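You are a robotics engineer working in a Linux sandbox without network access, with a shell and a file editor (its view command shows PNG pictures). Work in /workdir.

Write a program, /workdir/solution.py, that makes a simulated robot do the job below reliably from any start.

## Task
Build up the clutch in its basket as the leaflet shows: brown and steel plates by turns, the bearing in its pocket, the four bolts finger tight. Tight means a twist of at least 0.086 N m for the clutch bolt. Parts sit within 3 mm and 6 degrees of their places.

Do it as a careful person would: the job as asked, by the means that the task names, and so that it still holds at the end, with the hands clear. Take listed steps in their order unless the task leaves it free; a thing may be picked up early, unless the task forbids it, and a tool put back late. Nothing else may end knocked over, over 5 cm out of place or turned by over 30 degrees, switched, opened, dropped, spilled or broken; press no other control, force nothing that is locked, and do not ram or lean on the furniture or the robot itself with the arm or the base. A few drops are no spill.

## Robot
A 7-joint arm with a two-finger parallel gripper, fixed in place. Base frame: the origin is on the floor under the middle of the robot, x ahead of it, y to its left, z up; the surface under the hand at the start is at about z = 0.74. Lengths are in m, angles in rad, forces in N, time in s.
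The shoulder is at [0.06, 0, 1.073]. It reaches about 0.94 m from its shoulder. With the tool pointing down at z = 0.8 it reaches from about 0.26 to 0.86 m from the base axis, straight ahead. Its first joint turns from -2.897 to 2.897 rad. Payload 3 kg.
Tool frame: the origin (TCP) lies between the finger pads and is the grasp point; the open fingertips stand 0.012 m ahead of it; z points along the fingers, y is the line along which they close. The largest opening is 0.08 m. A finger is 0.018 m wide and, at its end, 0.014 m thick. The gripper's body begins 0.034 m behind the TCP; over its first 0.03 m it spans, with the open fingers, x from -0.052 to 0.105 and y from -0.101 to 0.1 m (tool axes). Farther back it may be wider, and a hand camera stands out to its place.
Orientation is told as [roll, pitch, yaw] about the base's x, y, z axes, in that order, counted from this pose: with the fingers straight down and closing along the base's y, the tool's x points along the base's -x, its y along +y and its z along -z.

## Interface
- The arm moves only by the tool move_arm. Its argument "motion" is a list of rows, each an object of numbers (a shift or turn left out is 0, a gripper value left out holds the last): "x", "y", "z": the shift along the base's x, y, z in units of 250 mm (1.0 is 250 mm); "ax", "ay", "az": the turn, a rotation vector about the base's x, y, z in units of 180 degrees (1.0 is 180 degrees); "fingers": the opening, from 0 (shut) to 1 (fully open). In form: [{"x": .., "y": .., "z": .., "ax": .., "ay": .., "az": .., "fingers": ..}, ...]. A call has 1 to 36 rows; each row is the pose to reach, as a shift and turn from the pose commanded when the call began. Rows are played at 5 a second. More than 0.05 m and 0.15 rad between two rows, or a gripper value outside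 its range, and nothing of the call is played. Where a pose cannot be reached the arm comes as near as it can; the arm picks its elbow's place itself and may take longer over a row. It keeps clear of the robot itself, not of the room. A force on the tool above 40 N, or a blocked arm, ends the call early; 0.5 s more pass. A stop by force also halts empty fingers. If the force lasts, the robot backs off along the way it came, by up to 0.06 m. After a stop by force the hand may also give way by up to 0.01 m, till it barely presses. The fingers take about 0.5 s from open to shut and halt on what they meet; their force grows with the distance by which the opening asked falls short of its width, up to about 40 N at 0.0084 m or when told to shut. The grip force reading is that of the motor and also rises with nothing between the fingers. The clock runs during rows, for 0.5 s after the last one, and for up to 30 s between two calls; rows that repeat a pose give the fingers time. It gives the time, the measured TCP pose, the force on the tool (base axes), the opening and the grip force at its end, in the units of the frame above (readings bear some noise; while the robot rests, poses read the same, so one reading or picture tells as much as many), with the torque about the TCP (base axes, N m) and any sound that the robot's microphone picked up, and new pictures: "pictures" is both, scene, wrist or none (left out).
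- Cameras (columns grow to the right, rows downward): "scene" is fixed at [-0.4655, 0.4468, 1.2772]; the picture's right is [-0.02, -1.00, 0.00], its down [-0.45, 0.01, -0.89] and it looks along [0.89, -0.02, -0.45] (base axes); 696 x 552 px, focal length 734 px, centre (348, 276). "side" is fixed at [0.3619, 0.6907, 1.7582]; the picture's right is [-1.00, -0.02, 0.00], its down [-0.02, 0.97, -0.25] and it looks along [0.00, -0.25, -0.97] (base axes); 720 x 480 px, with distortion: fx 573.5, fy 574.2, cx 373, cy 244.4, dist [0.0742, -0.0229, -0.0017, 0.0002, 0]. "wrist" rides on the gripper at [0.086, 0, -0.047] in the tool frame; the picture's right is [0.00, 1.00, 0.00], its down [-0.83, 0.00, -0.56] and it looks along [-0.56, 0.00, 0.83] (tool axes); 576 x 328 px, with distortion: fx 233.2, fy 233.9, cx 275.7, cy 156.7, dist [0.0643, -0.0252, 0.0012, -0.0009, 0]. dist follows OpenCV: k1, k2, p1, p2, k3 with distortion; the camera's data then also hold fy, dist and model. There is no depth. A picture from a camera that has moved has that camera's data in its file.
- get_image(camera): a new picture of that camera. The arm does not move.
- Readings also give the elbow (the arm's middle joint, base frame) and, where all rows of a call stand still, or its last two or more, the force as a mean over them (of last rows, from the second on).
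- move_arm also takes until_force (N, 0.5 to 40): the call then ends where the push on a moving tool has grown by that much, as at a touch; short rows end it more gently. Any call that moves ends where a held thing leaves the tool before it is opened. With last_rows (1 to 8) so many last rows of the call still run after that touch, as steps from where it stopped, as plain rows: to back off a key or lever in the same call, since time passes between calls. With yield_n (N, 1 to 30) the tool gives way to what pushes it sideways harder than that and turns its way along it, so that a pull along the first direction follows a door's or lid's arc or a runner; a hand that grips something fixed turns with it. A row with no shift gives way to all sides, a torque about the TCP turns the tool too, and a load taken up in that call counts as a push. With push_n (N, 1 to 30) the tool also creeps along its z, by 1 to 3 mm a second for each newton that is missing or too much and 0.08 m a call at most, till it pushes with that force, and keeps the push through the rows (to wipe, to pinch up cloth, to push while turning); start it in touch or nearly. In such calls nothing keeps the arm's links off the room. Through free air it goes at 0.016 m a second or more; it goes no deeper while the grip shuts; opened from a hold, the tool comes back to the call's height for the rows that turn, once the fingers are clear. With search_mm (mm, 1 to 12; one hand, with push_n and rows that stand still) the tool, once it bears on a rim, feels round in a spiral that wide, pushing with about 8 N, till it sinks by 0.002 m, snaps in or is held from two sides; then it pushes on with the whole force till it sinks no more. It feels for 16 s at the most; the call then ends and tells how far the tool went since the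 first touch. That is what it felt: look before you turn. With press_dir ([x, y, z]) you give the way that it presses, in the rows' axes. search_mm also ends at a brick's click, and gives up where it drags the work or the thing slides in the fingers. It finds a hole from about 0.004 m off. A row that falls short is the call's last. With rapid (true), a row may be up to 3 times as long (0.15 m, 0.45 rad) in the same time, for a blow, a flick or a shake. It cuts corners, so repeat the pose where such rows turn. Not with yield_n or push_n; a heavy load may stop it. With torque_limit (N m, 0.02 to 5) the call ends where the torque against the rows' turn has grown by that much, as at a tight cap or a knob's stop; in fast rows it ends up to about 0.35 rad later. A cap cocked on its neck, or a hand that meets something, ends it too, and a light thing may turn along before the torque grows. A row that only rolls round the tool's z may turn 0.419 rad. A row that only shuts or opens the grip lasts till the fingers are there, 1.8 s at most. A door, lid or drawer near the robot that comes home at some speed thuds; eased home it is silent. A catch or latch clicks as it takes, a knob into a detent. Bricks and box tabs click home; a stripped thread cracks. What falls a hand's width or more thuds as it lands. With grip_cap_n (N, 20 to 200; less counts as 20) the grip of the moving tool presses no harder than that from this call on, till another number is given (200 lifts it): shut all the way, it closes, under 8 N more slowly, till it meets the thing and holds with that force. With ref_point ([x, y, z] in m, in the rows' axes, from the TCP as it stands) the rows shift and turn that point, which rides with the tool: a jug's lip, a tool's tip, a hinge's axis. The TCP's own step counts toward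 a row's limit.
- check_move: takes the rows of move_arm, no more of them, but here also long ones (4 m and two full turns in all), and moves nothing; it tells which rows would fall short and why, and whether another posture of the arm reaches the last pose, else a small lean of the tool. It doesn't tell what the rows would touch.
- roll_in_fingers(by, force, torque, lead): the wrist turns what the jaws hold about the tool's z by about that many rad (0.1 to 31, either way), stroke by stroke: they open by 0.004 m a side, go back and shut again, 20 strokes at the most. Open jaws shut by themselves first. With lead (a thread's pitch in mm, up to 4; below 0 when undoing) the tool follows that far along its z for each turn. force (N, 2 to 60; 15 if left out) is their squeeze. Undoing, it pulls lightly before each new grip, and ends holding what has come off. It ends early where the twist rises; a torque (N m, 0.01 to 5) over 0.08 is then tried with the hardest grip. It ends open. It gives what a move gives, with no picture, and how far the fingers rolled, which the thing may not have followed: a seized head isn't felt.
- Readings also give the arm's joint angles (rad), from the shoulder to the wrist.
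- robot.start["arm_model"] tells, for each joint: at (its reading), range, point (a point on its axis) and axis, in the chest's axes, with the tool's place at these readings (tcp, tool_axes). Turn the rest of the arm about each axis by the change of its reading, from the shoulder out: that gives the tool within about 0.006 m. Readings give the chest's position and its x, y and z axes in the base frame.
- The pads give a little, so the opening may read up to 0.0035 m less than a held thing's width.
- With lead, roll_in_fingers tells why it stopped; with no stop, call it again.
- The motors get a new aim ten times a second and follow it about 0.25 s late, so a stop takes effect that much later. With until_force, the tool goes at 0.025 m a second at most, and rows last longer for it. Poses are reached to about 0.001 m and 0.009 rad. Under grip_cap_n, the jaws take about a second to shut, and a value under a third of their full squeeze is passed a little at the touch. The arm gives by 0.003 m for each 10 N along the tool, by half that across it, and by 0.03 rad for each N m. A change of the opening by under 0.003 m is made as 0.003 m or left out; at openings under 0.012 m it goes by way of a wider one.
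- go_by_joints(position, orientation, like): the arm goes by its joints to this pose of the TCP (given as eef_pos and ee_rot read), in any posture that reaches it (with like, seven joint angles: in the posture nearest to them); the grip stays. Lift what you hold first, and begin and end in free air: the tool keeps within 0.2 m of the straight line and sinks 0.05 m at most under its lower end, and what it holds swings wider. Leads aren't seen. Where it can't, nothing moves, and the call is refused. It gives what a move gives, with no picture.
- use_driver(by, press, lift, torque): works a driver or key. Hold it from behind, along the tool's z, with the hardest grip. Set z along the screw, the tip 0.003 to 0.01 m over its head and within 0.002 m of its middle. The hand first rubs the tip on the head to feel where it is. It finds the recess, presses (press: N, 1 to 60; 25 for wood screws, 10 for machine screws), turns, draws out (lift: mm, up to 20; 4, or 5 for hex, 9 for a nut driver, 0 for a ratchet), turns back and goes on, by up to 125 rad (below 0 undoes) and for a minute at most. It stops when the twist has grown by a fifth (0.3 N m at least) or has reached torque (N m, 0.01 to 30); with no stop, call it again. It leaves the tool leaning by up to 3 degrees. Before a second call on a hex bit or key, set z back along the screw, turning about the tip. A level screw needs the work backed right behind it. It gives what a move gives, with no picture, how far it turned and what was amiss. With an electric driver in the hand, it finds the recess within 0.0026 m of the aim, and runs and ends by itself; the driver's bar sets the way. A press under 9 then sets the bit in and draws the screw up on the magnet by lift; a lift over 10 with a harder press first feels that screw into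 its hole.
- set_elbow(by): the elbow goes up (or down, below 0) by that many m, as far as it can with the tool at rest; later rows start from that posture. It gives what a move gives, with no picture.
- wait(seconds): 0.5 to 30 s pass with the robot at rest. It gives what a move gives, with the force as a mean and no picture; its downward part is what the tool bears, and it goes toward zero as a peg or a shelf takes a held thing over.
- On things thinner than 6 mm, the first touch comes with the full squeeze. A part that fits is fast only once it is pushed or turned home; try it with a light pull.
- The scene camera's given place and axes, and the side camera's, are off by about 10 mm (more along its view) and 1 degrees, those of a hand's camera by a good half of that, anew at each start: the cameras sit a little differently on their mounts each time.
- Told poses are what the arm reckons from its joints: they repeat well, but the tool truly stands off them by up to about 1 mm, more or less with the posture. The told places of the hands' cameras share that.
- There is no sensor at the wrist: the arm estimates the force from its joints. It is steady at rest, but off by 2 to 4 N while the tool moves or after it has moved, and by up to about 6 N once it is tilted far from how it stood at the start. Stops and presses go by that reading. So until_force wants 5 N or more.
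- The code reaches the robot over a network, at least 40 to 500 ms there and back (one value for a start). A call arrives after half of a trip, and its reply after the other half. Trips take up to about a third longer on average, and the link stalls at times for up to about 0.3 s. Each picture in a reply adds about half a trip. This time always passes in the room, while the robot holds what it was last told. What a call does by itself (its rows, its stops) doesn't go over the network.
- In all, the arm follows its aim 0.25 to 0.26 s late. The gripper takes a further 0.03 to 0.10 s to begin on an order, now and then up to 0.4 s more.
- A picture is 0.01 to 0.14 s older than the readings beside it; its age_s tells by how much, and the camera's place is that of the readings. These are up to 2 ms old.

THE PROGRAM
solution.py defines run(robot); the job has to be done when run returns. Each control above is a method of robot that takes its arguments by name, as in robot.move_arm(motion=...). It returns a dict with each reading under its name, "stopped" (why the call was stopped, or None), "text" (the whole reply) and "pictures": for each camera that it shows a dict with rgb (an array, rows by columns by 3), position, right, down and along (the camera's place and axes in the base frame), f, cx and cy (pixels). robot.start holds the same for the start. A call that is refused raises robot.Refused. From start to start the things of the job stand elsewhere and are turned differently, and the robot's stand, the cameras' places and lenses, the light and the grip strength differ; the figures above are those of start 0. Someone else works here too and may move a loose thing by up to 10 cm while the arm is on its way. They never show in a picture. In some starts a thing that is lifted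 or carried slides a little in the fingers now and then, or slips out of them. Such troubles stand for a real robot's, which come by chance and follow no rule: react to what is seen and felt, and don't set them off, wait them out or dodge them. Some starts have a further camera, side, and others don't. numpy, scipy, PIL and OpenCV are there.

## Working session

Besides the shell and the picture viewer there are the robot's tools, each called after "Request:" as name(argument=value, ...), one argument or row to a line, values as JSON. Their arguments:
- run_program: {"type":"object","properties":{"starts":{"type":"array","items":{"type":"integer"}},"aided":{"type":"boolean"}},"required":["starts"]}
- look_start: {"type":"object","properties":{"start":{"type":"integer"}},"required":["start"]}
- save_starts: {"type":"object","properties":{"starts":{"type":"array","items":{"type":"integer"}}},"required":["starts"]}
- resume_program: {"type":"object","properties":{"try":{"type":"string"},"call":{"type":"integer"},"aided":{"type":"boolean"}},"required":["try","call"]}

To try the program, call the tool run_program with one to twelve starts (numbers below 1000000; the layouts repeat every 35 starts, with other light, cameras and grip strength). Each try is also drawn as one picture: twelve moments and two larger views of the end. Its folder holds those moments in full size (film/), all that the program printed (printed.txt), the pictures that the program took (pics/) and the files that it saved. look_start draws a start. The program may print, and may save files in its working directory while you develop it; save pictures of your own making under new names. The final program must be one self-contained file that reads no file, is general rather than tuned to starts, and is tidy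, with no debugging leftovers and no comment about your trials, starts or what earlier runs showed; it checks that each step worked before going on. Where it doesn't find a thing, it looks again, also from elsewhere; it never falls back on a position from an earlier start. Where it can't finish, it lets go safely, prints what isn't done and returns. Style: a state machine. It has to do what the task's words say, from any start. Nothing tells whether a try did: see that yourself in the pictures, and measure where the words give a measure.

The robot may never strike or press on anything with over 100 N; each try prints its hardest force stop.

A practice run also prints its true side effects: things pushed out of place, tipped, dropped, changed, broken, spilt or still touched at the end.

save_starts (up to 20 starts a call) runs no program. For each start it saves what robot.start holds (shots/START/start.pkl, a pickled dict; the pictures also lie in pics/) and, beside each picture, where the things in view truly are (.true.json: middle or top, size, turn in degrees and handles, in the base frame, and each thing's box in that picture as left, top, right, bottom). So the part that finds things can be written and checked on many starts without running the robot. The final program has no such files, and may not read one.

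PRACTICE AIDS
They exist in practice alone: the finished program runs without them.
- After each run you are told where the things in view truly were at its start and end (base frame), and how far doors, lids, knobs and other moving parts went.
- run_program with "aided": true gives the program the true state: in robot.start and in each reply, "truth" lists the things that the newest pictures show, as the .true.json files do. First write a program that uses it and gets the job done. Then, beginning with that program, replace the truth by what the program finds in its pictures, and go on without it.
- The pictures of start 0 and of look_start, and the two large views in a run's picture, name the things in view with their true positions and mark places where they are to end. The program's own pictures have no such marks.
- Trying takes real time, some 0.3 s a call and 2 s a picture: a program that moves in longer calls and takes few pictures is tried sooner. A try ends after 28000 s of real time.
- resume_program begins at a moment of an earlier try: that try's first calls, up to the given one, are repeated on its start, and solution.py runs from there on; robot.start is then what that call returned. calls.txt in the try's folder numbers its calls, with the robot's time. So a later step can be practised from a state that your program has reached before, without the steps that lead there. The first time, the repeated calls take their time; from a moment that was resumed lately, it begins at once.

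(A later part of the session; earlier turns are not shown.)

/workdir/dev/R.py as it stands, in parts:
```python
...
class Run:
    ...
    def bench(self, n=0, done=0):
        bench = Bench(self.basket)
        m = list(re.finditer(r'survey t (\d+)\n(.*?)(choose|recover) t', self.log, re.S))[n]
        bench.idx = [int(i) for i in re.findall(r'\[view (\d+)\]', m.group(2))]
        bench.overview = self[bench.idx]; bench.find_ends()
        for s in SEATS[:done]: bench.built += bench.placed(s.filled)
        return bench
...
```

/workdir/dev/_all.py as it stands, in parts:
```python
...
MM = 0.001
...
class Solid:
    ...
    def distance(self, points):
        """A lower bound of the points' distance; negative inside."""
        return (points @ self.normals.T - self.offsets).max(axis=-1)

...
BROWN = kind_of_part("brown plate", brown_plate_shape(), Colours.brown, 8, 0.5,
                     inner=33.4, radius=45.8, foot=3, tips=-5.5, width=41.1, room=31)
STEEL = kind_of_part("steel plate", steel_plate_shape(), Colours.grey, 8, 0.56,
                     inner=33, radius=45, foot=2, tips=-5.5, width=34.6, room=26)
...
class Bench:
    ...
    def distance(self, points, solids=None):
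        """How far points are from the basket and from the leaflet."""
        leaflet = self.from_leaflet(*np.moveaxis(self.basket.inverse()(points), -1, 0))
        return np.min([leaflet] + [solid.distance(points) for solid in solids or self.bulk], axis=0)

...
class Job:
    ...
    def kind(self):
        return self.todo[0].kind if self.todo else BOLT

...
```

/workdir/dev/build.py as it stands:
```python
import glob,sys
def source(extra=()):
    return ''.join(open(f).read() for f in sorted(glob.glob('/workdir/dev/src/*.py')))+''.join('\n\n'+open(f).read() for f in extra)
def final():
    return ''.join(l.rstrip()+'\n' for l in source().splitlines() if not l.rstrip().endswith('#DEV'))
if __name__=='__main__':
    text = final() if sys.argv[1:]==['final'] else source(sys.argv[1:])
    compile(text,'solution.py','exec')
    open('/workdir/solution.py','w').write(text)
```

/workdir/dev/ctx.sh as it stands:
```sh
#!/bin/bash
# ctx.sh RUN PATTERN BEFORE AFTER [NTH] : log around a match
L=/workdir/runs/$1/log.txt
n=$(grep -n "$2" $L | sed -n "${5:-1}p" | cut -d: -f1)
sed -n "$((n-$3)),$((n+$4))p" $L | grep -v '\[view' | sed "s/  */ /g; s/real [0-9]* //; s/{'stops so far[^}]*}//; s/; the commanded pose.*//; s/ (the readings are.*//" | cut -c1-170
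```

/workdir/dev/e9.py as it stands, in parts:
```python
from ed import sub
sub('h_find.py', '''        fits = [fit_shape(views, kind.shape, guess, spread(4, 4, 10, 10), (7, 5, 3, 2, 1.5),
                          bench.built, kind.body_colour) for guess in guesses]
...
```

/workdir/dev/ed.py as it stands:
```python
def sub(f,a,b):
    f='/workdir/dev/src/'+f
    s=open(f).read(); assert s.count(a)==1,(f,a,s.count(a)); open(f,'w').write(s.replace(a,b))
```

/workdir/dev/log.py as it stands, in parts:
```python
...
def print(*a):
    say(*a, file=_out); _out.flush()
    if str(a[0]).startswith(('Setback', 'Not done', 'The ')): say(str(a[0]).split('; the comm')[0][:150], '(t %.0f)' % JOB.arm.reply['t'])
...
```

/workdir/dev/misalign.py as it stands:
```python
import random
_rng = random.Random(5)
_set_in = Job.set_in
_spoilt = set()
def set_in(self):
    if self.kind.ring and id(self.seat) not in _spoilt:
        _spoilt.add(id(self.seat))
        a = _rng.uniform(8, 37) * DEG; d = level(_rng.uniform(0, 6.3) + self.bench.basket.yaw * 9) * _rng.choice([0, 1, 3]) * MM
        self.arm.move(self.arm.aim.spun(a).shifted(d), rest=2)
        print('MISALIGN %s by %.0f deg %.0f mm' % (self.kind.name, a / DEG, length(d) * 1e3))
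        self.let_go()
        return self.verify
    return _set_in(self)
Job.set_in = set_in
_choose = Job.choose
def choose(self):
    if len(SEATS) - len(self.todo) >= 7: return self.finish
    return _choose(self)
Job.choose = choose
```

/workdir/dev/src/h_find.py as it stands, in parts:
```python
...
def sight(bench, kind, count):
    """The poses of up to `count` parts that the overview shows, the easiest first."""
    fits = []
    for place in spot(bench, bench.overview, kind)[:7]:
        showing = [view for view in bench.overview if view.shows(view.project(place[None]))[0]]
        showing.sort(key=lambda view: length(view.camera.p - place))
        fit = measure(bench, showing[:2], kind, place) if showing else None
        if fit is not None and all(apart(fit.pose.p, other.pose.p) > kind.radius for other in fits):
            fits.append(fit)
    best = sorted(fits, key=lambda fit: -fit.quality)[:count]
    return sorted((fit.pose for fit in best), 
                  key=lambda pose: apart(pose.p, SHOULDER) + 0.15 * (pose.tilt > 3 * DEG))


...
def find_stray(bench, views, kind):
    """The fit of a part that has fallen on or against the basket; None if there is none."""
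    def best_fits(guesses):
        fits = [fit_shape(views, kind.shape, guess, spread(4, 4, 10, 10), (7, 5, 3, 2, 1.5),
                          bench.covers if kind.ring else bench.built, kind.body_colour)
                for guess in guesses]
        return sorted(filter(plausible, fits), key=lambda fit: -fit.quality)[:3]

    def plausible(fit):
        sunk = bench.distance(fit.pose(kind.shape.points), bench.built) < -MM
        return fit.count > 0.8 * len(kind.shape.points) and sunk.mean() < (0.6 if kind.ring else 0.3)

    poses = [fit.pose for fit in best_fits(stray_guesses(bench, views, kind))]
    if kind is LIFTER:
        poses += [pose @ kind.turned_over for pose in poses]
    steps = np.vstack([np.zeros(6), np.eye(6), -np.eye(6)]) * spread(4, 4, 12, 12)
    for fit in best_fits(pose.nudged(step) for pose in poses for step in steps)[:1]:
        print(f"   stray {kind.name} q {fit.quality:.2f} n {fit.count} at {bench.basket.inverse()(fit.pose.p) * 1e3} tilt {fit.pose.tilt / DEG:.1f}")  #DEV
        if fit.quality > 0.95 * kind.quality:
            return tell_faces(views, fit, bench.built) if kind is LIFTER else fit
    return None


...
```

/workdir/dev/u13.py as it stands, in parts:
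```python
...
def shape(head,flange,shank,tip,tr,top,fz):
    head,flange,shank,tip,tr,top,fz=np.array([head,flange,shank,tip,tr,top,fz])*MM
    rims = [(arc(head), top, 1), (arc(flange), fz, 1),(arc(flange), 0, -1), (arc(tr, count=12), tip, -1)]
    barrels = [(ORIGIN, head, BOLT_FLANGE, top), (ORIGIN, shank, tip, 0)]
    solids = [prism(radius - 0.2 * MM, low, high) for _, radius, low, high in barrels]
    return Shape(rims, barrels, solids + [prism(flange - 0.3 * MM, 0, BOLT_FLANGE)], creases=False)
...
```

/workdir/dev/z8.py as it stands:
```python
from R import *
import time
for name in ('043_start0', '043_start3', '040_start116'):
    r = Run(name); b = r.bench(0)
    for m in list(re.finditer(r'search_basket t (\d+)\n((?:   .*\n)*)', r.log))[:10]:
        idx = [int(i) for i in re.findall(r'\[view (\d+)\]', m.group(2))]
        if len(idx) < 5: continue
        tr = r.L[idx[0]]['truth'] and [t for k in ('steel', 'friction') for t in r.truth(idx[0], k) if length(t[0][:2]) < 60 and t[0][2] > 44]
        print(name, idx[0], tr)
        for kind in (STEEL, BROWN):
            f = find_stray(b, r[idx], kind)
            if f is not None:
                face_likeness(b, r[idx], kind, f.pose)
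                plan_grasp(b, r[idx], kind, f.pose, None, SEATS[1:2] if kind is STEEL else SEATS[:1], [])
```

```bash
cd /workdir/dev; cat R.py; python3 -c "
from R import *
print(len(STEEL.shape.points), len(BROWN.shape.points))"; cat src/i_grasp.py
```

```text
# lazy access to a run's views
from S import *
import re, sys, _all
class Run:
    def __init__(self, name):
        d = pickle.load(open('/workdir/runs/%s/log.pkl' % name, 'rb'))
        self.L = d['views']; self.basket = flat_pose(d['extra'][0], d['extra'][1])
        self.log = open('/workdir/runs/%s/log.txt' % name).read()
    def __getitem__(self, i):
        if not isinstance(i, int): return [self[k] for k in i]
        p = dict(self.L[i]); p['rgb'] = cv2.imdecode(p['jpg'], cv2.IMREAD_COLOR)
        return mkview(p, Pose(*p['mount']))
    def bench(self, n=0, done=0):
        bench = Bench(self.basket)
        m = list(re.finditer(r'survey t (\d+)\n(.*?)(choose|recover) t', self.log, re.S))[n]
        bench.idx = [int(i) for i in re.findall(r'\[view (\d+)\]', m.group(2))]
        bench.overview = self[bench.idx]; bench.find_ends()
        for s in SEATS[:done]: bench.built += bench.placed(s.filled)
        return bench
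    def truth(self, i, key):
        t = self.L[i]['truth']; t = t if isinstance(t, list) else sum((list(v) for v in t.values()), [])
        return [((self.basket.inverse()(np.array(x['centre'])) * 1e3).round(1), x.get('tilt', 0)) for x in t if key in x['name']]
def runs(pattern): return [r.split('/')[-1] for r in sorted(glob.glob('/workdir/runs/' + pattern))]
184 184


# ---------------------------------------------------------------- planning

LEANS = np.array([0, 10, -10, 20, -20, 30, 38, 45, 52]) * DEG
TURNS = np.arange(-180, 180, 15) * DEG
MOST_LEAN = 80 * DEG       # of a hand just above the bench
MOST_TILT = 81 * DEG       # from which a part still tips face up
UPSIDE_DOWN = 150 * DEG
PRESS = 3 * MM             # takes tips that are planned 2 mm over a support down onto it
DETOUR = 3.0               # the cost of putting a part down and taking it anew


@dataclass
class Grasp:
    hold: Pose         # the part's pose in tool axes
    room: float        # the opening on the way in
    width: float       # the opening at which the fingers meet the part
    cost: float
    final: bool        # whether it is exact enough to set the part in
    press: float = 0   # how much further the tips go, to rest on what the part lies on

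    @property
    def shut(self):
        """The opening to ask for in order to hold the part."""
        return 50 * MM if self.room < self.width else 0


def pinch(point, yaw, lean, depth):
    """The hand whose pads meet at a point, with their lowest corner `depth` under it."""
    slant, side, R = max(abs(lean), 1e-3), 1 if lean >= 0 else -1, hand_turn(yaw, lean)
    near = -depth * np.tan(slant)
    far = min(depth / np.tan(slant), FINGER_WIDTH / np.cos(slant) + near)
    corner = point - depth * Z + side * level(yaw) * (near + far) / 2
    return Pose(corner - R @ [-side * FINGER_WIDTH / 2, 0, FINGERTIP], R)


def upright_grasps(kind):
    """Grasps from above, on a part that stands or lies flat."""
    turns = 8 if kind is LIFTER else 16 if kind.ring else 24
    depths = [(0, 0, 0), (1.5, 0.7, 0), (3, 2.7, 0)]         # rise, cost, press
    if kind.ring:                  # the fingers' backs slip off the thin plates unless they go deep
        depths[2:] = [(4.5, 3.5, PRESS)] if kind is BROWN else []
    for k, lean, (rise, risk, press) in itertools.product(range(turns), LEANS, depths):
        if (press and lean) or (kind.ring and lean > 35 * DEG):
            continue
        yaw, aligned = 2 * np.pi * k / turns, k * kind.symmetry % turns == 0
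        room, width, final = kind.room, kind.width, True
        if kind.ring:
            final = aligned and lean == 0
            width = width if final else 42 * MM
        elif kind is LIFTER and aligned:       # between its arms
            final = abs(lean) < 15 * DEG
        elif kind is LIFTER:                   # over their ends
            room, width = 78 * MM, 68 * MM
        shifts = (0,) if lean < 35 * DEG else (0, 3)
        if kind is BEARING and lean == 0:
            shifts = 0, 4, -4, 8, -8, 11, -11
        for shift in shifts:
            point = Z * (kind.tips + (rise + 4) * MM) + level(yaw) * shift * MM
            cost = 2 * abs(lean) + risk + 0.3 * abs(shift) + 0.5 * (not aligned)
            yield Grasp(pinch(point, yaw, lean, 4 * MM).inverse(), room, width, cost,
                        final and abs(shift) < 5, press)


def band_grasps(kind):
    """Grasps across the band of a ring, which only serve to move it."""
    x, y, _ = kind.shape.points.T
    band = x[(x > 0) & (np.abs(y) < FINGER_WIDTH / 2)]
    ways = [(0, 2 * MM - kind.foot, 3, PRESS)]               # lean, tips, cost, press
    ways += [(lean, kind.tips, 0.6 + 2 * abs(lean), 0) for lean in LEANS[:7]]
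    for k, side, (lean, tips, cost, press) in itertools.product(range(8), (1, -1), ways):
        point = level(k * 45 * DEG) * (band.min() + band.max()) / 2 + Z * (tips + 4 * MM)
        hand = pinch(point, (k * 45 + side * 90) * DEG, lean, 4 * MM)
        yield Grasp(hand.inverse(), np.ptp(band) + 8 * MM, np.ptp(band), cost, False, press)


def lying_grasps(kind, part, floor):
    """Grasps on a slender part that lies on its side: to stand it up, or only to move it."""
    towards, points = heading(part.axis), part(kind.shape.points)
    ground = max(floor, points[:, 2].min() - MM)
    thick = part(Z * (5 * MM if kind is BOLT else 0))
    upside_down = part.tilt > UPSIDE_DOWN
    for rise in (0, 2.5):
        depth = thick[2] - ground - (1.5 + rise) * MM
        for lean in () if upside_down else (-12 * DEG, -20 * DEG):
            tool = pinch(part(Z * 7.5 * MM), towards + np.pi, lean, depth)
            yield Grasp(tool.inverse() @ part, kind.room, kind.width, abs(lean) + 0.4 * rise, True)
        leans = [-20 * DEG] if upside_down else LEANS[:7]
        for k, lean, shift in itertools.product(range(24), leans, (0, 4, -4, 7, -7)):
            yaw = towards + k * 15 * DEG
            closing = level(yaw + np.pi / 2)
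            extent = (points - thick) @ closing
            point = thick + closing * (extent.max() + extent.min()) / 2 + level(yaw) * shift * MM
            cost = abs(lean) + 0.4 * rise + 0.025 * shift ** 2 + abs(np.sin(k * 30 * DEG)) \
                + 0.5 * abs(np.sin(k * 15 * DEG))
            yield Grasp(pinch(point, yaw, lean, depth).inverse() @ part, np.ptp(extent) + 6 * MM,
                        np.ptp(extent), cost, False)


def righting_lean(hold):
    """The lean of the hand at which the part that it holds is level and face up."""
    return wrap(np.arctan2(hold.axis[0], -hold.axis[2]) - 150 * DEG) + 150 * DEG


def righting_grasps(kind, part):
    """Grasps on a flat part that is on edge or face down, with which it can be tipped face up.

    It must not come to stand above the fingers, on which it would stay hooked.
    """
    if kind is LIFTER:        # where, across what, how wide: an arm, two arms, or the arms' ends
        ways = [(reach * MM * level(angle), level(angle + np.pi / 2), width * MM)
                for reach, first, width in ((22, 45, 18.5), (17.6, 0, 54), (0, 45, 68))
                for angle in (first + 90 * np.arange(4)) * DEG]
    else:
        ways = [(ORIGIN, unit(np.cross(Z @ part.R, Z)), kind.width)]
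    for (point, across, width), side, lean, depth in itertools.product(
            ways, (1, -1), np.array([-25, -20, -10, 0, 20]) * DEG, (1.8, 4, 8)):
        across = side * part.R @ across
        hand = pinch(ORIGIN, heading(across) - np.pi / 2, lean, depth * MM)
        hand = Pose(part(point - Z * kind.foot / 2), swing(hand.R[:, 1], across)) @ hand
        hold = hand.inverse() @ part
        short = max(righting_lean(hold) - MOST_LEAN, 0)
        if hold.p[0] < 12 * MM or short > MOST_TILT:
            cost = 2 * short + lean + 1 / depth + 3 * abs(across[2]) + DETOUR * (short > MOST_TILT)
            yield Grasp(hold, width + 10 * MM, width, cost + 30 * (hold.p[0] + 0.022), False)


def obstruction(bench, tool, opening, views, rack=None):
    """The cost of what may be in the way of the hand; infinite where something surely is."""
    body, fingers = with_forearm(tool), tool(finger_points(opening))
    if min(body[:, 2].min() - 0.01, fingers[:, 2].min() - 0.6 * MM) < bench.height \
            or bench.distance(body).min() < 4 * MM \
            or bench.distance(fingers, bench.built).min() < 1.2 * MM:
        return np.inf
    body, fingers = (points[bench.among_things(points)] for points in (body, fingers))
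    doubt = np.sum(1 - bench.emptiness(body[None])) * 3 if len(body) else 0
    if len(fingers):
        unseen = 1 - bench.emptiness(fingers[None], views)[0]
        if rack is not None:
            gap = np.min([np.ones(len(fingers))] + [s.distance(fingers) for s in rack], axis=0)
            unseen *= np.clip(1 - gap / (1.5 * MM), 0, 3)
        doubt += np.sum(unseen)
    return 8 * doubt / (doubt + 4) + doubt / 20


def twist_cost(tool):
    """Prefers the middle of the last joint's range, and a level hand that comes from the right."""
    twist, lean = twist_of(tool), angle_between(tool.axis, -Z)
    if lean < 65 * DEG:
        return 0.1 * abs(twist - 45 * DEG) + 0.5 * (not within_reach(tool, 8 * MM))
    return abs(twist + 80 * DEG) if twist < -45 * DEG or lean < 82 * DEG else np.inf


def plan_release(bench, seats, hold, opening, margin):
    """The cheapest way to set a held part in: cost, seat, and its pose when it is let go."""
    choices, points = [], np.vstack([HAND_BODY, finger_points(opening)])
    for rank, seat in enumerate(seats):
        turns = seat.kind.symmetry or 24
        for k in range(turns):
            part = bench.basket @ flat_pose(seat.place, 2 * np.pi * k / turns)
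            tool = part @ hold.inverse()
            threaded = seat.kind is BOLT and seat is not BORE
            if within_reach(tool) and not (threaded and angle_between(tool.axis, -Z) > 5 * DEG):
                choices.append((twist_cost(tool) + 0.5 * rank, seat, part, tool))
    best = np.inf, None, None
    for cost, seat, part, tool in sorted(choices, key=lambda choice: choice[0]):
        if cost >= best[0]:
            break
        solids, lowest = bench.placed(seat.obstacles), with_forearm(tool, points)
        for lift in np.arange(0, seat.guided - seat.place[2] - margin, MM):
            placed = lowest + Z * lift
            headroom = placed[:, 2].min() - bench.height - 0.022
            if min(bench.distance(placed, solids).min(), headroom) > margin:
                beside = min(solid.distance(placed).min() for solid in solids[-len(POSTS):])
                total = cost + 0.03 * lift / MM + 0.2 * max(3 - beside / MM, 0)
                if total < best[0]:
                    best = total, seat, part.shifted(Z * lift)
                break
    return best


def plan_grasp(bench, views, kind, part, rack, seats, avoid):
    """The cheapest grasp on a part that is unlike those to avoid; None if there is none."""
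    if kind.slender and part.tilt > 45 * DEG:
        grasps = list(lying_grasps(kind, part, bench.height))
    else:
        grasps = list(upright_grasps(kind)) if part.tilt < 75 * DEG else []
        if kind in (LIFTER, BEARING) and part.tilt > 35 * DEG:
            grasps += righting_grasps(kind, part)
        if kind.ring:
            grasps += band_grasps(kind)
    choices = []
    for grasp in grasps:
        tool = part @ grasp.hold.inverse()
        if within_reach(tool):
            tried = sum(length(tool.step_from(old) / spread(10, 10, 15, 15)) < 1 for old in avoid)
            cost = grasp.cost + twist_cost(tool) + 1.5 * tried + DETOUR * (not grasp.final)
            choices.append((cost, grasp, tool))
    solids = rack_solids(rack) if kind.ring or rack else None
    least, best = np.inf, None
    for cost, grasp, tool in sorted(choices, key=lambda choice: choice[0]):
        if cost >= least:
            break
        openings = (grasp.room, grasp.width) if kind.ring else (grasp.room,)
        if kind is not PRESSURE:
            cost += max(obstruction(bench, tool, opening, views, solids) for opening in openings)
        elif obstruction(bench, tool, grasp.room, views) == np.inf:
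            continue
        if grasp.final and cost < least:
            fitting = plan_release(bench, seats, grasp.hold, max(openings), MM)[0]
            grasp.final = fitting < np.inf
            cost += fitting if grasp.final else DETOUR
        if cost < least:
            least, best = cost, grasp
    if best is not None:  #DEV
        tool = part @ best.hold.inverse()  #DEV
        print(f"   grasp cost {least:.2f} own {best.cost:.2f} final {best.final} twist {twist_of(tool) / DEG:.0f} lean {angle_between(tool.axis, -Z) / DEG:.0f} r {apart(tool.p, SHOULDER) * 1e3:.0f} yaw {wrap(heading(-tool.R[:, 0]) - bench.basket.yaw) / DEG:.0f} room {best.room * 1e3:.0f} obstruction {obstruction(bench, tool, best.room, views, solids):.2f} tips {(tool(finger_points(best.room))[:, 2].min() - bench.height) * 1e3:.1f}")  #DEV
    return best


def plan_pull(bench, views, kind, part, rack, way):
    """The hand whose shut fingers hook a plate to draw it along a way; None if there is none."""
    def cost(hook):
        passed = (hook.shifted(way * share) for share in (0, 0.5, 1))
        return angle_between(hook.axis, -Z) + twist_cost(hook) \
            + max(obstruction(bench, pose, 0, views, rack_solids(rack)) for pose in passed)

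    point = part.p + unit(way) * 15 * MM
    point[2] = max(part.p[2] + kind.tips, bench.height + MM) + 4 * MM
    hooks = (pinch(point, yaw, lean, 4 * MM) for yaw, lean in itertools.product(TURNS, LEANS))
    best = min(filter(within_reach, hooks), key=cost, default=None)
    if best is not None: print(f"   pull cost {cost(best):.2f} twist {twist_of(best) / DEG:.0f} lean {angle_between(best.axis, -Z) / DEG:.0f} r {apart(best.p, SHOULDER) * 1e3:.0f}")  #DEV
    return best if best is not None and cost(best) < np.inf else None


def free_places(bench, radius):
    """Points of the bench with nothing around them, in easy reach; the best first."""
    plan = Plan(bench.basket, 0.2, 0.2, 3 * MM)
    layers = [bench.emptiness(plan.points + Z * height * MM) for height in (2, 7, 12, 20)]
    bare = ndimage.median_filter(np.min(layers, axis=0), 3) > 0.5
    room = ndimage.distance_transform_edt(np.pad(bare, 1))[1:-1, 1:-1] * plan.cell - radius
    score = np.minimum(room, 0.03) - np.maximum(apart(plan.points, SHOULDER) - 0.68, 0) \
        + 0.2 * np.minimum(length(plan.local), 0.14)
    peaks = (score == ndimage.maximum_filter(score, 9)) & (room > 0)
    return plan.points[peaks][np.argsort(-score[peaks])][:14]


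def rest_postures(kind, part, hold):
    """How a held part may be left: demerit, turn, height over the bench, and the room it needs.

    What the hand cannot bring level is stood so that it tips face up.
    """
    def hanging(lean):
        hand = Pose(ORIGIN, hand_turn(0, lean))
        pose = hand @ hold
        lowest = min(pose(kind.shape.points)[:, 2].min(),
                     hand(HAND_BODY)[:, 2].min() - CLUTTER - 3 * MM)
        return 10 * pose.tilt, pose.R, pose.p[2] - lowest, 0.02

    lean = righting_lean(hold)
    if kind is BOLT and part.tilt > UPSIDE_DOWN:      # off its head, to fall on its side
        yield hanging(lean - 125 * DEG)
    elif kind.slender and part.tilt > 45 * DEG:
        yield 0, part.R, part.p[2] - part(kind.shape.points)[:, 2].min(), 0.02
    elif kind in (LIFTER, BEARING) and lean > MOST_LEAN + MOST_TILT:
        yield 0, turn(Z * part.yaw) @ kind.turned_over.R, 0, kind.radius + 0.008
    elif kind in (LIFTER, BEARING) and lean > 56 * DEG:
        for most in MOST_LEAN - np.array([0, 5, 10]) * DEG:
            if lean - most <= MOST_TILT:
                yield hanging(min(lean - 45 * DEG, most))
    else:
        yield 0, turn(Z * part.yaw), kind.foot, kind.radius + 0.008


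def places_on_bench(bench, kind, part, hold):
    """Poses in which a held part may be left on the bare bench, with their demerit."""
    for demerit, R, height, room in rest_postures(kind, part, hold):
        for (rank, place), angle in itertools.product(enumerate(free_places(bench, room)), TURNS):
            yield (demerit + 0.4 * rank,
                   Pose([*place[:2], bench.height + height], turn(Z * angle) @ R))


def places_on_racks(bench, kind, grasp, plates):
    """Poses in which a held plate lies squarely on a rack, clear of the other plates."""
    fingers = grasp.hold.inverse()(np.r_[finger_points(grasp.room), finger_points(grasp.width)])
    fingers = fingers[fingers[:, 2] < max(fingers[:, 2].min() + MM, 0)]
    floor = box_points((-0.042, 0.042), (-0.015, 0.015), (2 * MM, 2 * MM), gap=0.03)
    for rack, along in itertools.product(bench.racks, np.arange(-0.09, 0.1, 0.015)):
        rest = rack @ Pose(X * along)
        if bench.emptiness(rest(floor)[None]).max() < 0.5 \
                and all(apart(rest.p, plate.p) > 0.11 for plate in plates):
            for angle in TURNS:
                pose = rest.shifted(Z * (RAIL_TOP + kind.foot)).spun(angle)
                gaps = [rail.distance(pose(fingers)) for rail in rack_solids(rack)]
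                if np.min(gaps) > -0.5 * MM:
                    yield 4 * abs(along) + 0.5 * abs(np.sin(4 * angle)), pose


def plan_put_down(bench, kind, part, grasp, plates):
    """A pose in which to put a part down so that it is easy to take; None if there is none.

    It should be near, and not across the basket.
    """
    least, best = np.inf, None
    for cost, pose in places_on_racks(bench, kind, grasp, plates) if kind.ring \
            else places_on_bench(bench, kind, part, grasp.hold):
        hands = [pose @ grasp.hold.inverse()]
        if kind.ring:
            bearing = bearing_of(pose.p)
            hands.append(Pose(pose.p + level(bearing) * 0.02, hand_turn(bearing)))
        if kind.slender and pose.tilt > 45 * DEG:
            hands.append(pinch(pose.p, heading(pose.axis) + np.pi, -12 * DEG, 5 * MM))
            cost += 3 * twist_cost(hands[1])
        way = np.linspace(part.p, pose.p, 20)
        cost += twist_cost(hands[0]) + 5 * apart(part.p, pose.p)
        cost += 2 * (apart(way, bench.basket.p).min() < 0.06 + kind.radius / 2)
        if cost < least and all(within_reach(hand) and bench.has_room(with_forearm(hand))
                                for hand in hands):
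            least, best = cost, pose
    return best
```

```bash
cd /workdir/dev; cat > e11.py <<'EOF'
from ed import sub
sub('h_find.py', '''        sunk = bench.distance(fit.pose(kind.shape.points), bench.built) < -MM
        return fit.count > 0.8 * len(kind.shape.points) and sunk.mean() < (0.6 if kind.ring else 0.3)
''', '''        sunk = np.mean(bench.distance(fit.pose(kind.shape.points), bench.built) < -MM)
        return fit.count > least_shown * len(kind.shape.points) and sunk < most_sunk

    least_shown, most_sunk, least = (2.7, 0.6, 0.87) if kind.ring else (0.8, 0.3, 0.95)
''')
sub('h_find.py', '''0.95)

    poses = [fit''', '''0.95)
    poses = [fit''')
sub('h_find.py', "        if fit.quality > 0.95 * kind.quality:\n            return tell_faces", "        if fit.quality > least * kind.quality:\n            return tell_faces")
sub('h_find.py', "    return sorted((fit.pose for fit in best), \n", "    return sorted((fit.pose for fit in best),\n")
EOF
python3 e11.py; timeout 560 python3 z8.py 2>&1 | tail -70
```

```text
043_start0 21 [(array([-0.4, -2.6, 50.8]), 0)]
   stray steel plate q 0.26 n 745 at [-14.21  13.31  60.74] tilt 37.1
   stray brown plate q 0.66 n 853 at [ 0.26 -2.29 52.36] tilt 0.2
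   face 1.00 n 216
   grasp cost 7.10 own 4.00 final False twist -11 lean 0 r 602 yaw -3 room 31 obstruction 0.00 tips 51.3
043_start0 35 [(array([-6.1, -6.9, 56.8]), 38)]
   stray steel plate q 0.56 n 780 at [-5.93 -6.51 58.11] tilt 37.6
   face 1.00 n 226
   grasp cost 6.14 own 3.00 final False twist 128 lean 38 r 613 yaw 137 room 23 obstruction 0.00 tips 65.3
   stray brown plate q 0.25 n 560 at [ 9.3   1.02 37.96] tilt 28.3
043_start0 122 [(array([-6.1, -6.9, 56.8]), 38)]
   stray steel plate q 0.55 n 796 at [-5.7  -6.46 58.1 ] tilt 37.8
   face 1.00 n 227
   grasp cost 6.14 own 3.00 final False twist 127 lean 38 r 614 yaw 137 room 23 obstruction 0.00 tips 65.1
   stray brown plate q 0.24 n 581 at [ 2.03  3.25 41.66] tilt 23.3
043_start3 21 [(array([-0.3, -2.9, 50.6]), 0)]
   stray steel plate q 0.29 n 614 at [-15.54  -7.61  45.07] tilt 18.2
   stray brown plate q 0.68 n 850 at [-0.43 -2.18 52.4 ] tilt 0.1
   face 0.99 n 221
   grasp cost 7.11 own 4.00 final False twist -19 lean 0 r 513 yaw -4 room 31 obstruction 0.00 tips 51.4
043_start3 35 [(array([ 1.1, -2.8, 62.6]), 32)]
   stray steel plate q 0.51 n 814 at [ 0.53 -3.62 63.92] tilt 32.0
   face 1.00 n 229
   grasp cost 4.05 own 0.95 final False twist -14 lean 28 r 518 yaw 3 room 23 obstruction 0.00 tips 65.1
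   stray brown plate q 0.26 n 601 at [-1.97 -0.31 43.98] tilt 18.7
043_start3 66 [(array([ 1.1, -0. , 44.6]), 0), (array([ 0.4, -0.7, 46.6]), 0)]
   stray steel plate q 0.38 n 732 at [ 0.11 -0.91 52.32] tilt 8.5
   stray brown plate q 0.18 n 647 at [  8.64 -67.48  24.57] tilt 39.4
043_start3 74 [(array([ 1.1, -0. , 44.6]), 0)]
   stray steel plate q 0.47 n 752 at [ 0.15 -0.03 48.36] tilt 5.3
   stray brown plate q 0.30 n 860 at [-27.99 -76.45  50.06] tilt 47.4
043_start3 88 [(array([ 0.4,  0.7, 50.6]), 0)]
   stray steel plate q 0.28 n 637 at [-13.91 -15.82  55.67] tilt 56.9
   stray brown plate q 0.70 n 845 at [ 0.51  0.58 52.27] tilt 0.2
   face 1.00 n 224
043_start3 96 [(array([ 0.4, -0.7, 50.6]), 0)]
   stray steel plate q 0.30 n 661 at [-28.48 -10.74  39.55] tilt 48.5
   stray brown plate q 0.68 n 852 at [ 0.61 -0.34 52.26] tilt 0.1
   face 0.99 n 223
   grasp cost 7.04 own 4.00 final False twist 70 lean 0 r 514 yaw 86 room 31 obstruction 0.00 tips 51.2
043_start3 111 [(array([-1. ,  0.7, 44.6]), 0)]
   stray steel plate q 0.33 n 762 at [-0.35  1.59 51.03] tilt 11.2
   stray brown plate q 0.31 n 581 at [-38.32 105.28  87.98] tilt 23.6
043_start3 119 []
   stray steel plate q 0.24 n 815 at [-20.34   8.53  61.32] tilt 46.5
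   stray brown plate q 0.31 n 859 at [-28.43 -76.92  49.65] tilt 47.5
043_start3 137 []
   stray steel plate q 0.23 n 804 at [-15.09  -3.12  53.9 ] tilt 26.4
   stray brown plate q 0.18 n 764 at [ 44.43 -65.25  21.2 ] tilt 48.4
043_start3 155 []
   stray steel plate q 0.24 n 720 at [  8.32 -12.16  49.64] tilt 21.8
   stray brown plate q 0.18 n 630 at [ -3.19 -64.49  19.97] tilt 18.6
040_start116 13 None
   stray steel plate q 0.34 n 658 at [ 0.29 -3.54 47.98] tilt 15.8
   stray brown plate q 0.23 n 509 at [ 16.49 -64.45  11.06] tilt 2.2
040_start116 21 None
   stray steel plate q 0.28 n 803 at [-18.69   7.38  55.66] tilt 44.9
   stray brown plate q 0.23 n 738 at [ 22.55 -76.06  18.96] tilt 18.5
040_start116 44 None
   stray steel plate q 0.26 n 824 at [-1.49 -9.43 59.88] tilt 17.2
   stray brown plate q 0.22 n 557 at [ 22.89 -70.12   3.58] tilt 34.9
```

```bash
cd /workdir/dev; python3 build.py log.py misalign.py
```

```text
(no output)
```

Request:
run_program(
  starts=[0,3],
  aided=true,
)

```text
start 0: the program ran to its end; ended at 802 s after 496 calls; force stops 0; side effects: none; picture: runs/044_start0/film.png
truly, at the start (base frame, m): friction plate middle [0.325, 0.377, 0.752], turned -45.0 degrees; steel plate middle [0.464, 0.203, 0.751], turned -41.0 degrees; friction plate middle [0.161, 0.535, 0.752], turned -45.0 degrees; steel plate middle [0.553, 0.299, 0.751], turned -46.0 degrees; friction plate middle [0.255, 0.629, 0.752], turned -45.0 degrees; steel plate middle [0.67, 0.412, 0.748], turned -46.0 degrees; friction plate middle [0.349, 0.723, 0.752], turned -45.0 degrees; pressure plate middle [0.473, 0.595, 0.749], turned -126.0 degrees; clutch spring middle [0.325, 0.541, 0.752], turned -136.0 degrees; clutch spring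 middle [0.421, 0.668, 0.752], turned -20.0 degrees; clutch spring middle [0.338, 0.598, 0.752], turned 101.0 degrees; clutch spring middle [0.269, 0.527, 0.752], turned 157.0 degrees; lifter plate middle [0.225, 0.413, 0.749], turned -45.0 degrees; release bearing middle [0.409, 0.32, 0.745], turned -154.0 degrees; clutch bolt middle [0.436, 0.364, 0.748], turned -98.0 degrees; clutch bolt middle [0.455, 0.4, 0.748], turned 32.0 degrees
truly, at the end (base frame, m): friction plate middle [0.421, 0.481, 0.767], turned 0.0 degrees; steel plate middle [0.42, 0.481, 0.77], turned -90.0 degrees; friction plate middle [0.421, 0.481, 0.773], turned -90.0 degrees; steel plate middle [0.421, 0.481, 0.775], turned -92.0 degrees; friction plate middle [0.42, 0.481, 0.778], turned -91.0 degrees; steel plate middle [0.421, 0.482, 0.78], turned -90.0 degrees; friction plate middle [0.42, 0.481, 0.783], turned -46.0 degrees; pressure plate middle [0.473, 0.595, 0.749], turned -126.0 degrees; clutch spring middle [0.325, 0.541, 0.752], turned -136.0 degrees; clutch spring middle [0.421, 0.668, 0.752], turned -20.0 degrees; clutch spring middle [0.338, 0.598, 0.752], turned 101.0 degrees; clutch spring middle [0.269, 0.527, 0.752], turned 157.0 degrees; lifter plate middle [0.225, 0.413, 0.749], turned -45.0 degrees; release bearing middle [0.409, 0.32, 0.745], turned -154.0 degrees; clutch bolt middle [0.436, 0.364, 0.748], turned -98.0 degrees; clutch bolt middle [0.455, 0.4, 0.748], turned 32.0 degrees
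Setback: the brown plate does not sit in its place (t 102)
Setback: the steel plate does not sit in its place (t 192)
Setback: the brown plate does not sit in its place (t 325)
Setback: the brown plate does not sit in its place (t 377)
Setback: the steel plate does not sit in its place (t 467)
Setback: the brown plate does not sit in its place (t 556)
Setback: the steel plate does not sit in its place (t 667)
Setback: the brown plate does not sit in its place (t 757)
The clutch is built up and its bolts are tight. (t 802)

start 3: the program ran to its end; ended at 847 s after 501 calls; force stops 0; side effects: none; picture: runs/044_start3/film.png
truly, at the start (base frame, m): friction plate middle [0.216, 0.34, 0.752], turned -42.0 degrees; steel plate middle [0.374, 0.188, 0.751], turned -49.0 degrees; friction plate middle [0.054, 0.5, 0.752], turned -45.0 degrees; steel plate middle [0.466, 0.275, 0.751], turned -46.0 degrees; friction plate middle [0.156, 0.601, 0.752], turned -45.0 degrees; steel plate middle [0.573, 0.379, 0.75], turned -57.0 degrees; friction plate middle [0.243, 0.688, 0.752], turned -45.0 degrees; pressure plate middle [0.432, 0.551, 0.749], turned -122.0 degrees; clutch spring middle [0.382, 0.685, 0.752], turned -71.0 degrees; clutch spring middle [0.29, 0.556, 0.752], turned -142.0 degrees; clutch spring middle [0.352, 0.625, 0.752], turned 41.0 degrees; clutch spring middle [0.52, 0.464, 0.752], turned -7.0 degrees; lifter plate middle [0.185, 0.469, 0.743], turned -45.0 degrees; release bearing middle [0.292, 0.26, 0.745], turned -86.0 degrees; clutch bolt middle [0.326, 0.355, 0.748], turned -10.0 degrees; clutch bolt middle [0.374, 0.375, 0.748], turned -9.0 degrees
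truly, at the end (base frame, m): friction plate middle [0.314, 0.446, 0.767], turned 0.0 degrees; steel plate middle [0.315, 0.446, 0.77], turned -45.0 degrees; friction plate middle [0.314, 0.445, 0.773], turned -90.0 degrees; steel plate middle [0.315, 0.446, 0.775], turned -92.0 degrees; friction plate middle [0.315, 0.447, 0.778], turned -90.0 degrees; steel plate middle [0.315, 0.446, 0.78], turned -91.0 degrees; friction plate middle [0.315, 0.446, 0.783], turned -91.0 degrees; pressure plate middle [0.432, 0.551, 0.749], turned -122.0 degrees; clutch spring middle [0.382, 0.685, 0.752], turned -71.0 degrees; clutch spring middle [0.29, 0.556, 0.752], turned -142.0 degrees; clutch spring middle [0.352, 0.625, 0.752], turned 41.0 degrees; clutch spring middle [0.52, 0.464, 0.752], turned -7.0 degrees; lifter plate middle [0.185, 0.469, 0.743], turned -45.0 degrees; release bearing middle [0.292, 0.26, 0.745], turned -86.0 degrees; clutch bolt middle [0.326, 0.355, 0.748], turned -10.0 degrees; clutch bolt middle [0.374, 0.375, 0.748], turned -9.0 degrees
Setback: the brown plate does not sit in its place (t 105)
Setback: the steel plate does not sit in its place (t 202)
Setback: the brown plate does not sit in its place (t 350)
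Setback: the brown plate does not sit in its place (t 405)
Setback: the steel plate does not sit in its place (t 495)
Setback: the brown plate does not sit in its place (t 588)
Setback: the steel plate does not sit in its place (t 707)
Setback: the brown plate does not sit in its place (t 800)
The clutch is built up and its bolts are tight. (t 847)
```

```bash
cd /workdir/dev; ./ctx.sh 044_start0 'stray steel' 2 40 | cut -c1-170 | grep -v '^   \[' | head -40; rm -rf src_044; cp -r src src_044; python3 build.py log.py
```

```text
 caught q 0.26 n 685 at [-0.72 -0.67 45.16] tilt 2.5 yaw -18
 stray steel plate q 0.56 n 797 at [-4.83 -5.62 58.43] tilt 38.4
plan t 213
 grasp cost 6.64 own 3.00 final False twist 125 lean 38 r 615 yaw 134 room 23 obstruction 0.00 tips 65.7
pick t 213
 [t 222.9 n12 p [422.4 496.2 860.7] err [ 0.2 -0.5 0.5 -1.1 0.5 1.1] F [3.1, -2.0, -1.3, 0.29] w 22.4 g 0 ]
 hover q 0.58 n 86 moved [-0.03 -0.02 0.17 1.02 0.93 1.49]
 [t 226.3 n13 p [422.3 496.7 828.7] err [-0.1 0.5 0. 0. 0. 0. ] F [3.2, -1.5, -1.0, 0.13] w 22.4 g 0 ]
 [t 227.6 n2 p [422.2 496.8 828.8] err [-0.2 0.6 0.1 0. 0. 0. ] F [2.8, -0.9, -0.6, 0.18] w 13.3 g 40 ]
 [t 229.0 n4 p [422.5 496.2 853.8] err [0.1 0. 0.1 0. 0. 0. ] F [2.6, -1.5, -1.3, 0.12] w 13.3 g 40 ]
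put_down t 229
 [t 233.7 n19 p [355.1 376.9 792. ] err [-0. -0.3 0.1 2.6 -0.1 1.3] F [1.6, -0.1, -1.9, -0.06] w 13.3 g 40 ]
 [t 236.7 n12 p [355.1 377.6 763.9] err [ 0. 0.7 -0.1 0. 0. 0. ] F [2.1, -1.1, -1.9, -0.09] w 13.3 g 40 ]
 [t 237.9 n2 p [355.1 377.6 764. ] err [0. 0.7 0. 0. 0. 0. ] F [2.2, -1.0, -1.4, -0.08] w 20.3 g 0 ]
 [t 239.4 n4 p [354.8 377.7 787.6] err [-0.3 0.8 -0.4 0. 0. 0. ] F [2.0, -0.6, -1.6, -0.04] w 20.3 g 0 ]
examine t 239
 [t 242.8 n13 p [286.9 400.5 813.7] err [-0.3 0.8 -0.1 0.3 -2.6 -0.7] F [1.1, -0.6, -1.4, 0.0] w 80.1 g 0 ]
 [t 245.7 n9 p [314.4 381.1 816.3] err [ 0.5 -0.4 0.2 -0.6 -4.4 -1.7] F [2.5, 1.2, -1.1, -0.06] w 80.1 g 0 ]
 measure steel plate q 0.82 at [-146.38 -1.11 11.97] tilt 0.2
plan t 246
 rack 0.43 at [-147.44 -0.05 0. ] yaw -90
 grasp cost 1.20 own 0.00 final True twist -9 lean 0 r 457 yaw 2 room 26 obstruction 0.00 tips 6.4
pick t 246
 [t 252.0 n18 p [317.5 378.2 783.8] err [-0.1 0.3 -0.7 8. 2.5 -0.2] F [0.9, -0.1, 0.5, -0.02] w 26.0 g 0 ]
 hover q 0.79 n 140 moved [-0.1 0.01 -0. -0.25 -0.51 -1.33]
 [t 253.7 n4 p [317.5 377.8 785.1] err [ 0. -0.4 0.3 -1.2 -0.3 -0. ] F [0.7, -0.4, -0.1, 0.03] w 26.0 g 0 ]
 [t 256.5 n11 p [317.3 378.1 759.4] err [-0.2 -0.1 0.6 -1.2 -0.3 -0. ] F [1.3, 0.0, 1.2, 0.01] w 26.0 g 0 ]
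 [t 262.3 n2 p [317.2 378.1 759.4] err [-0.3 -0.1 0.6 -0.5 0.4 -0. ] F [1.3, 0.1, 1.1, 0.03] w 36.4 g 0 ]
 [t 263.7 n4 p [317.1 378.1 783.8] err [-0.4 -0.1 0. -1.2 -0.3 2. ] F [1.1, 1.2, -0.7, -0.17] w 36.4 g 0 ]
carry t 264
 release at [ 0. 0. 49.6], twist 82 lean 0 w 36.4
 [t 268.1 n17 p [420. 481.8 841.1] err [-0.4 -0.3 0.1 6.4 -2. 1.4] F [0.8, 0.2, -1.7, -0.04] w 36.4 g 0 ]
check_hold t 268
 truly steel plate off [ 1.27 -0.1 -0.3 ] tilt 1 thought 0
 hold same 0.76 n 118 other 0.76 n 118 [-0.12 -0. -0.11 2.48 0.41 0.43]
 in hand q 0.76 n 118 moved [-0.11 -0. -0.12 2.67 0.56 0.47] slide 0.2
```

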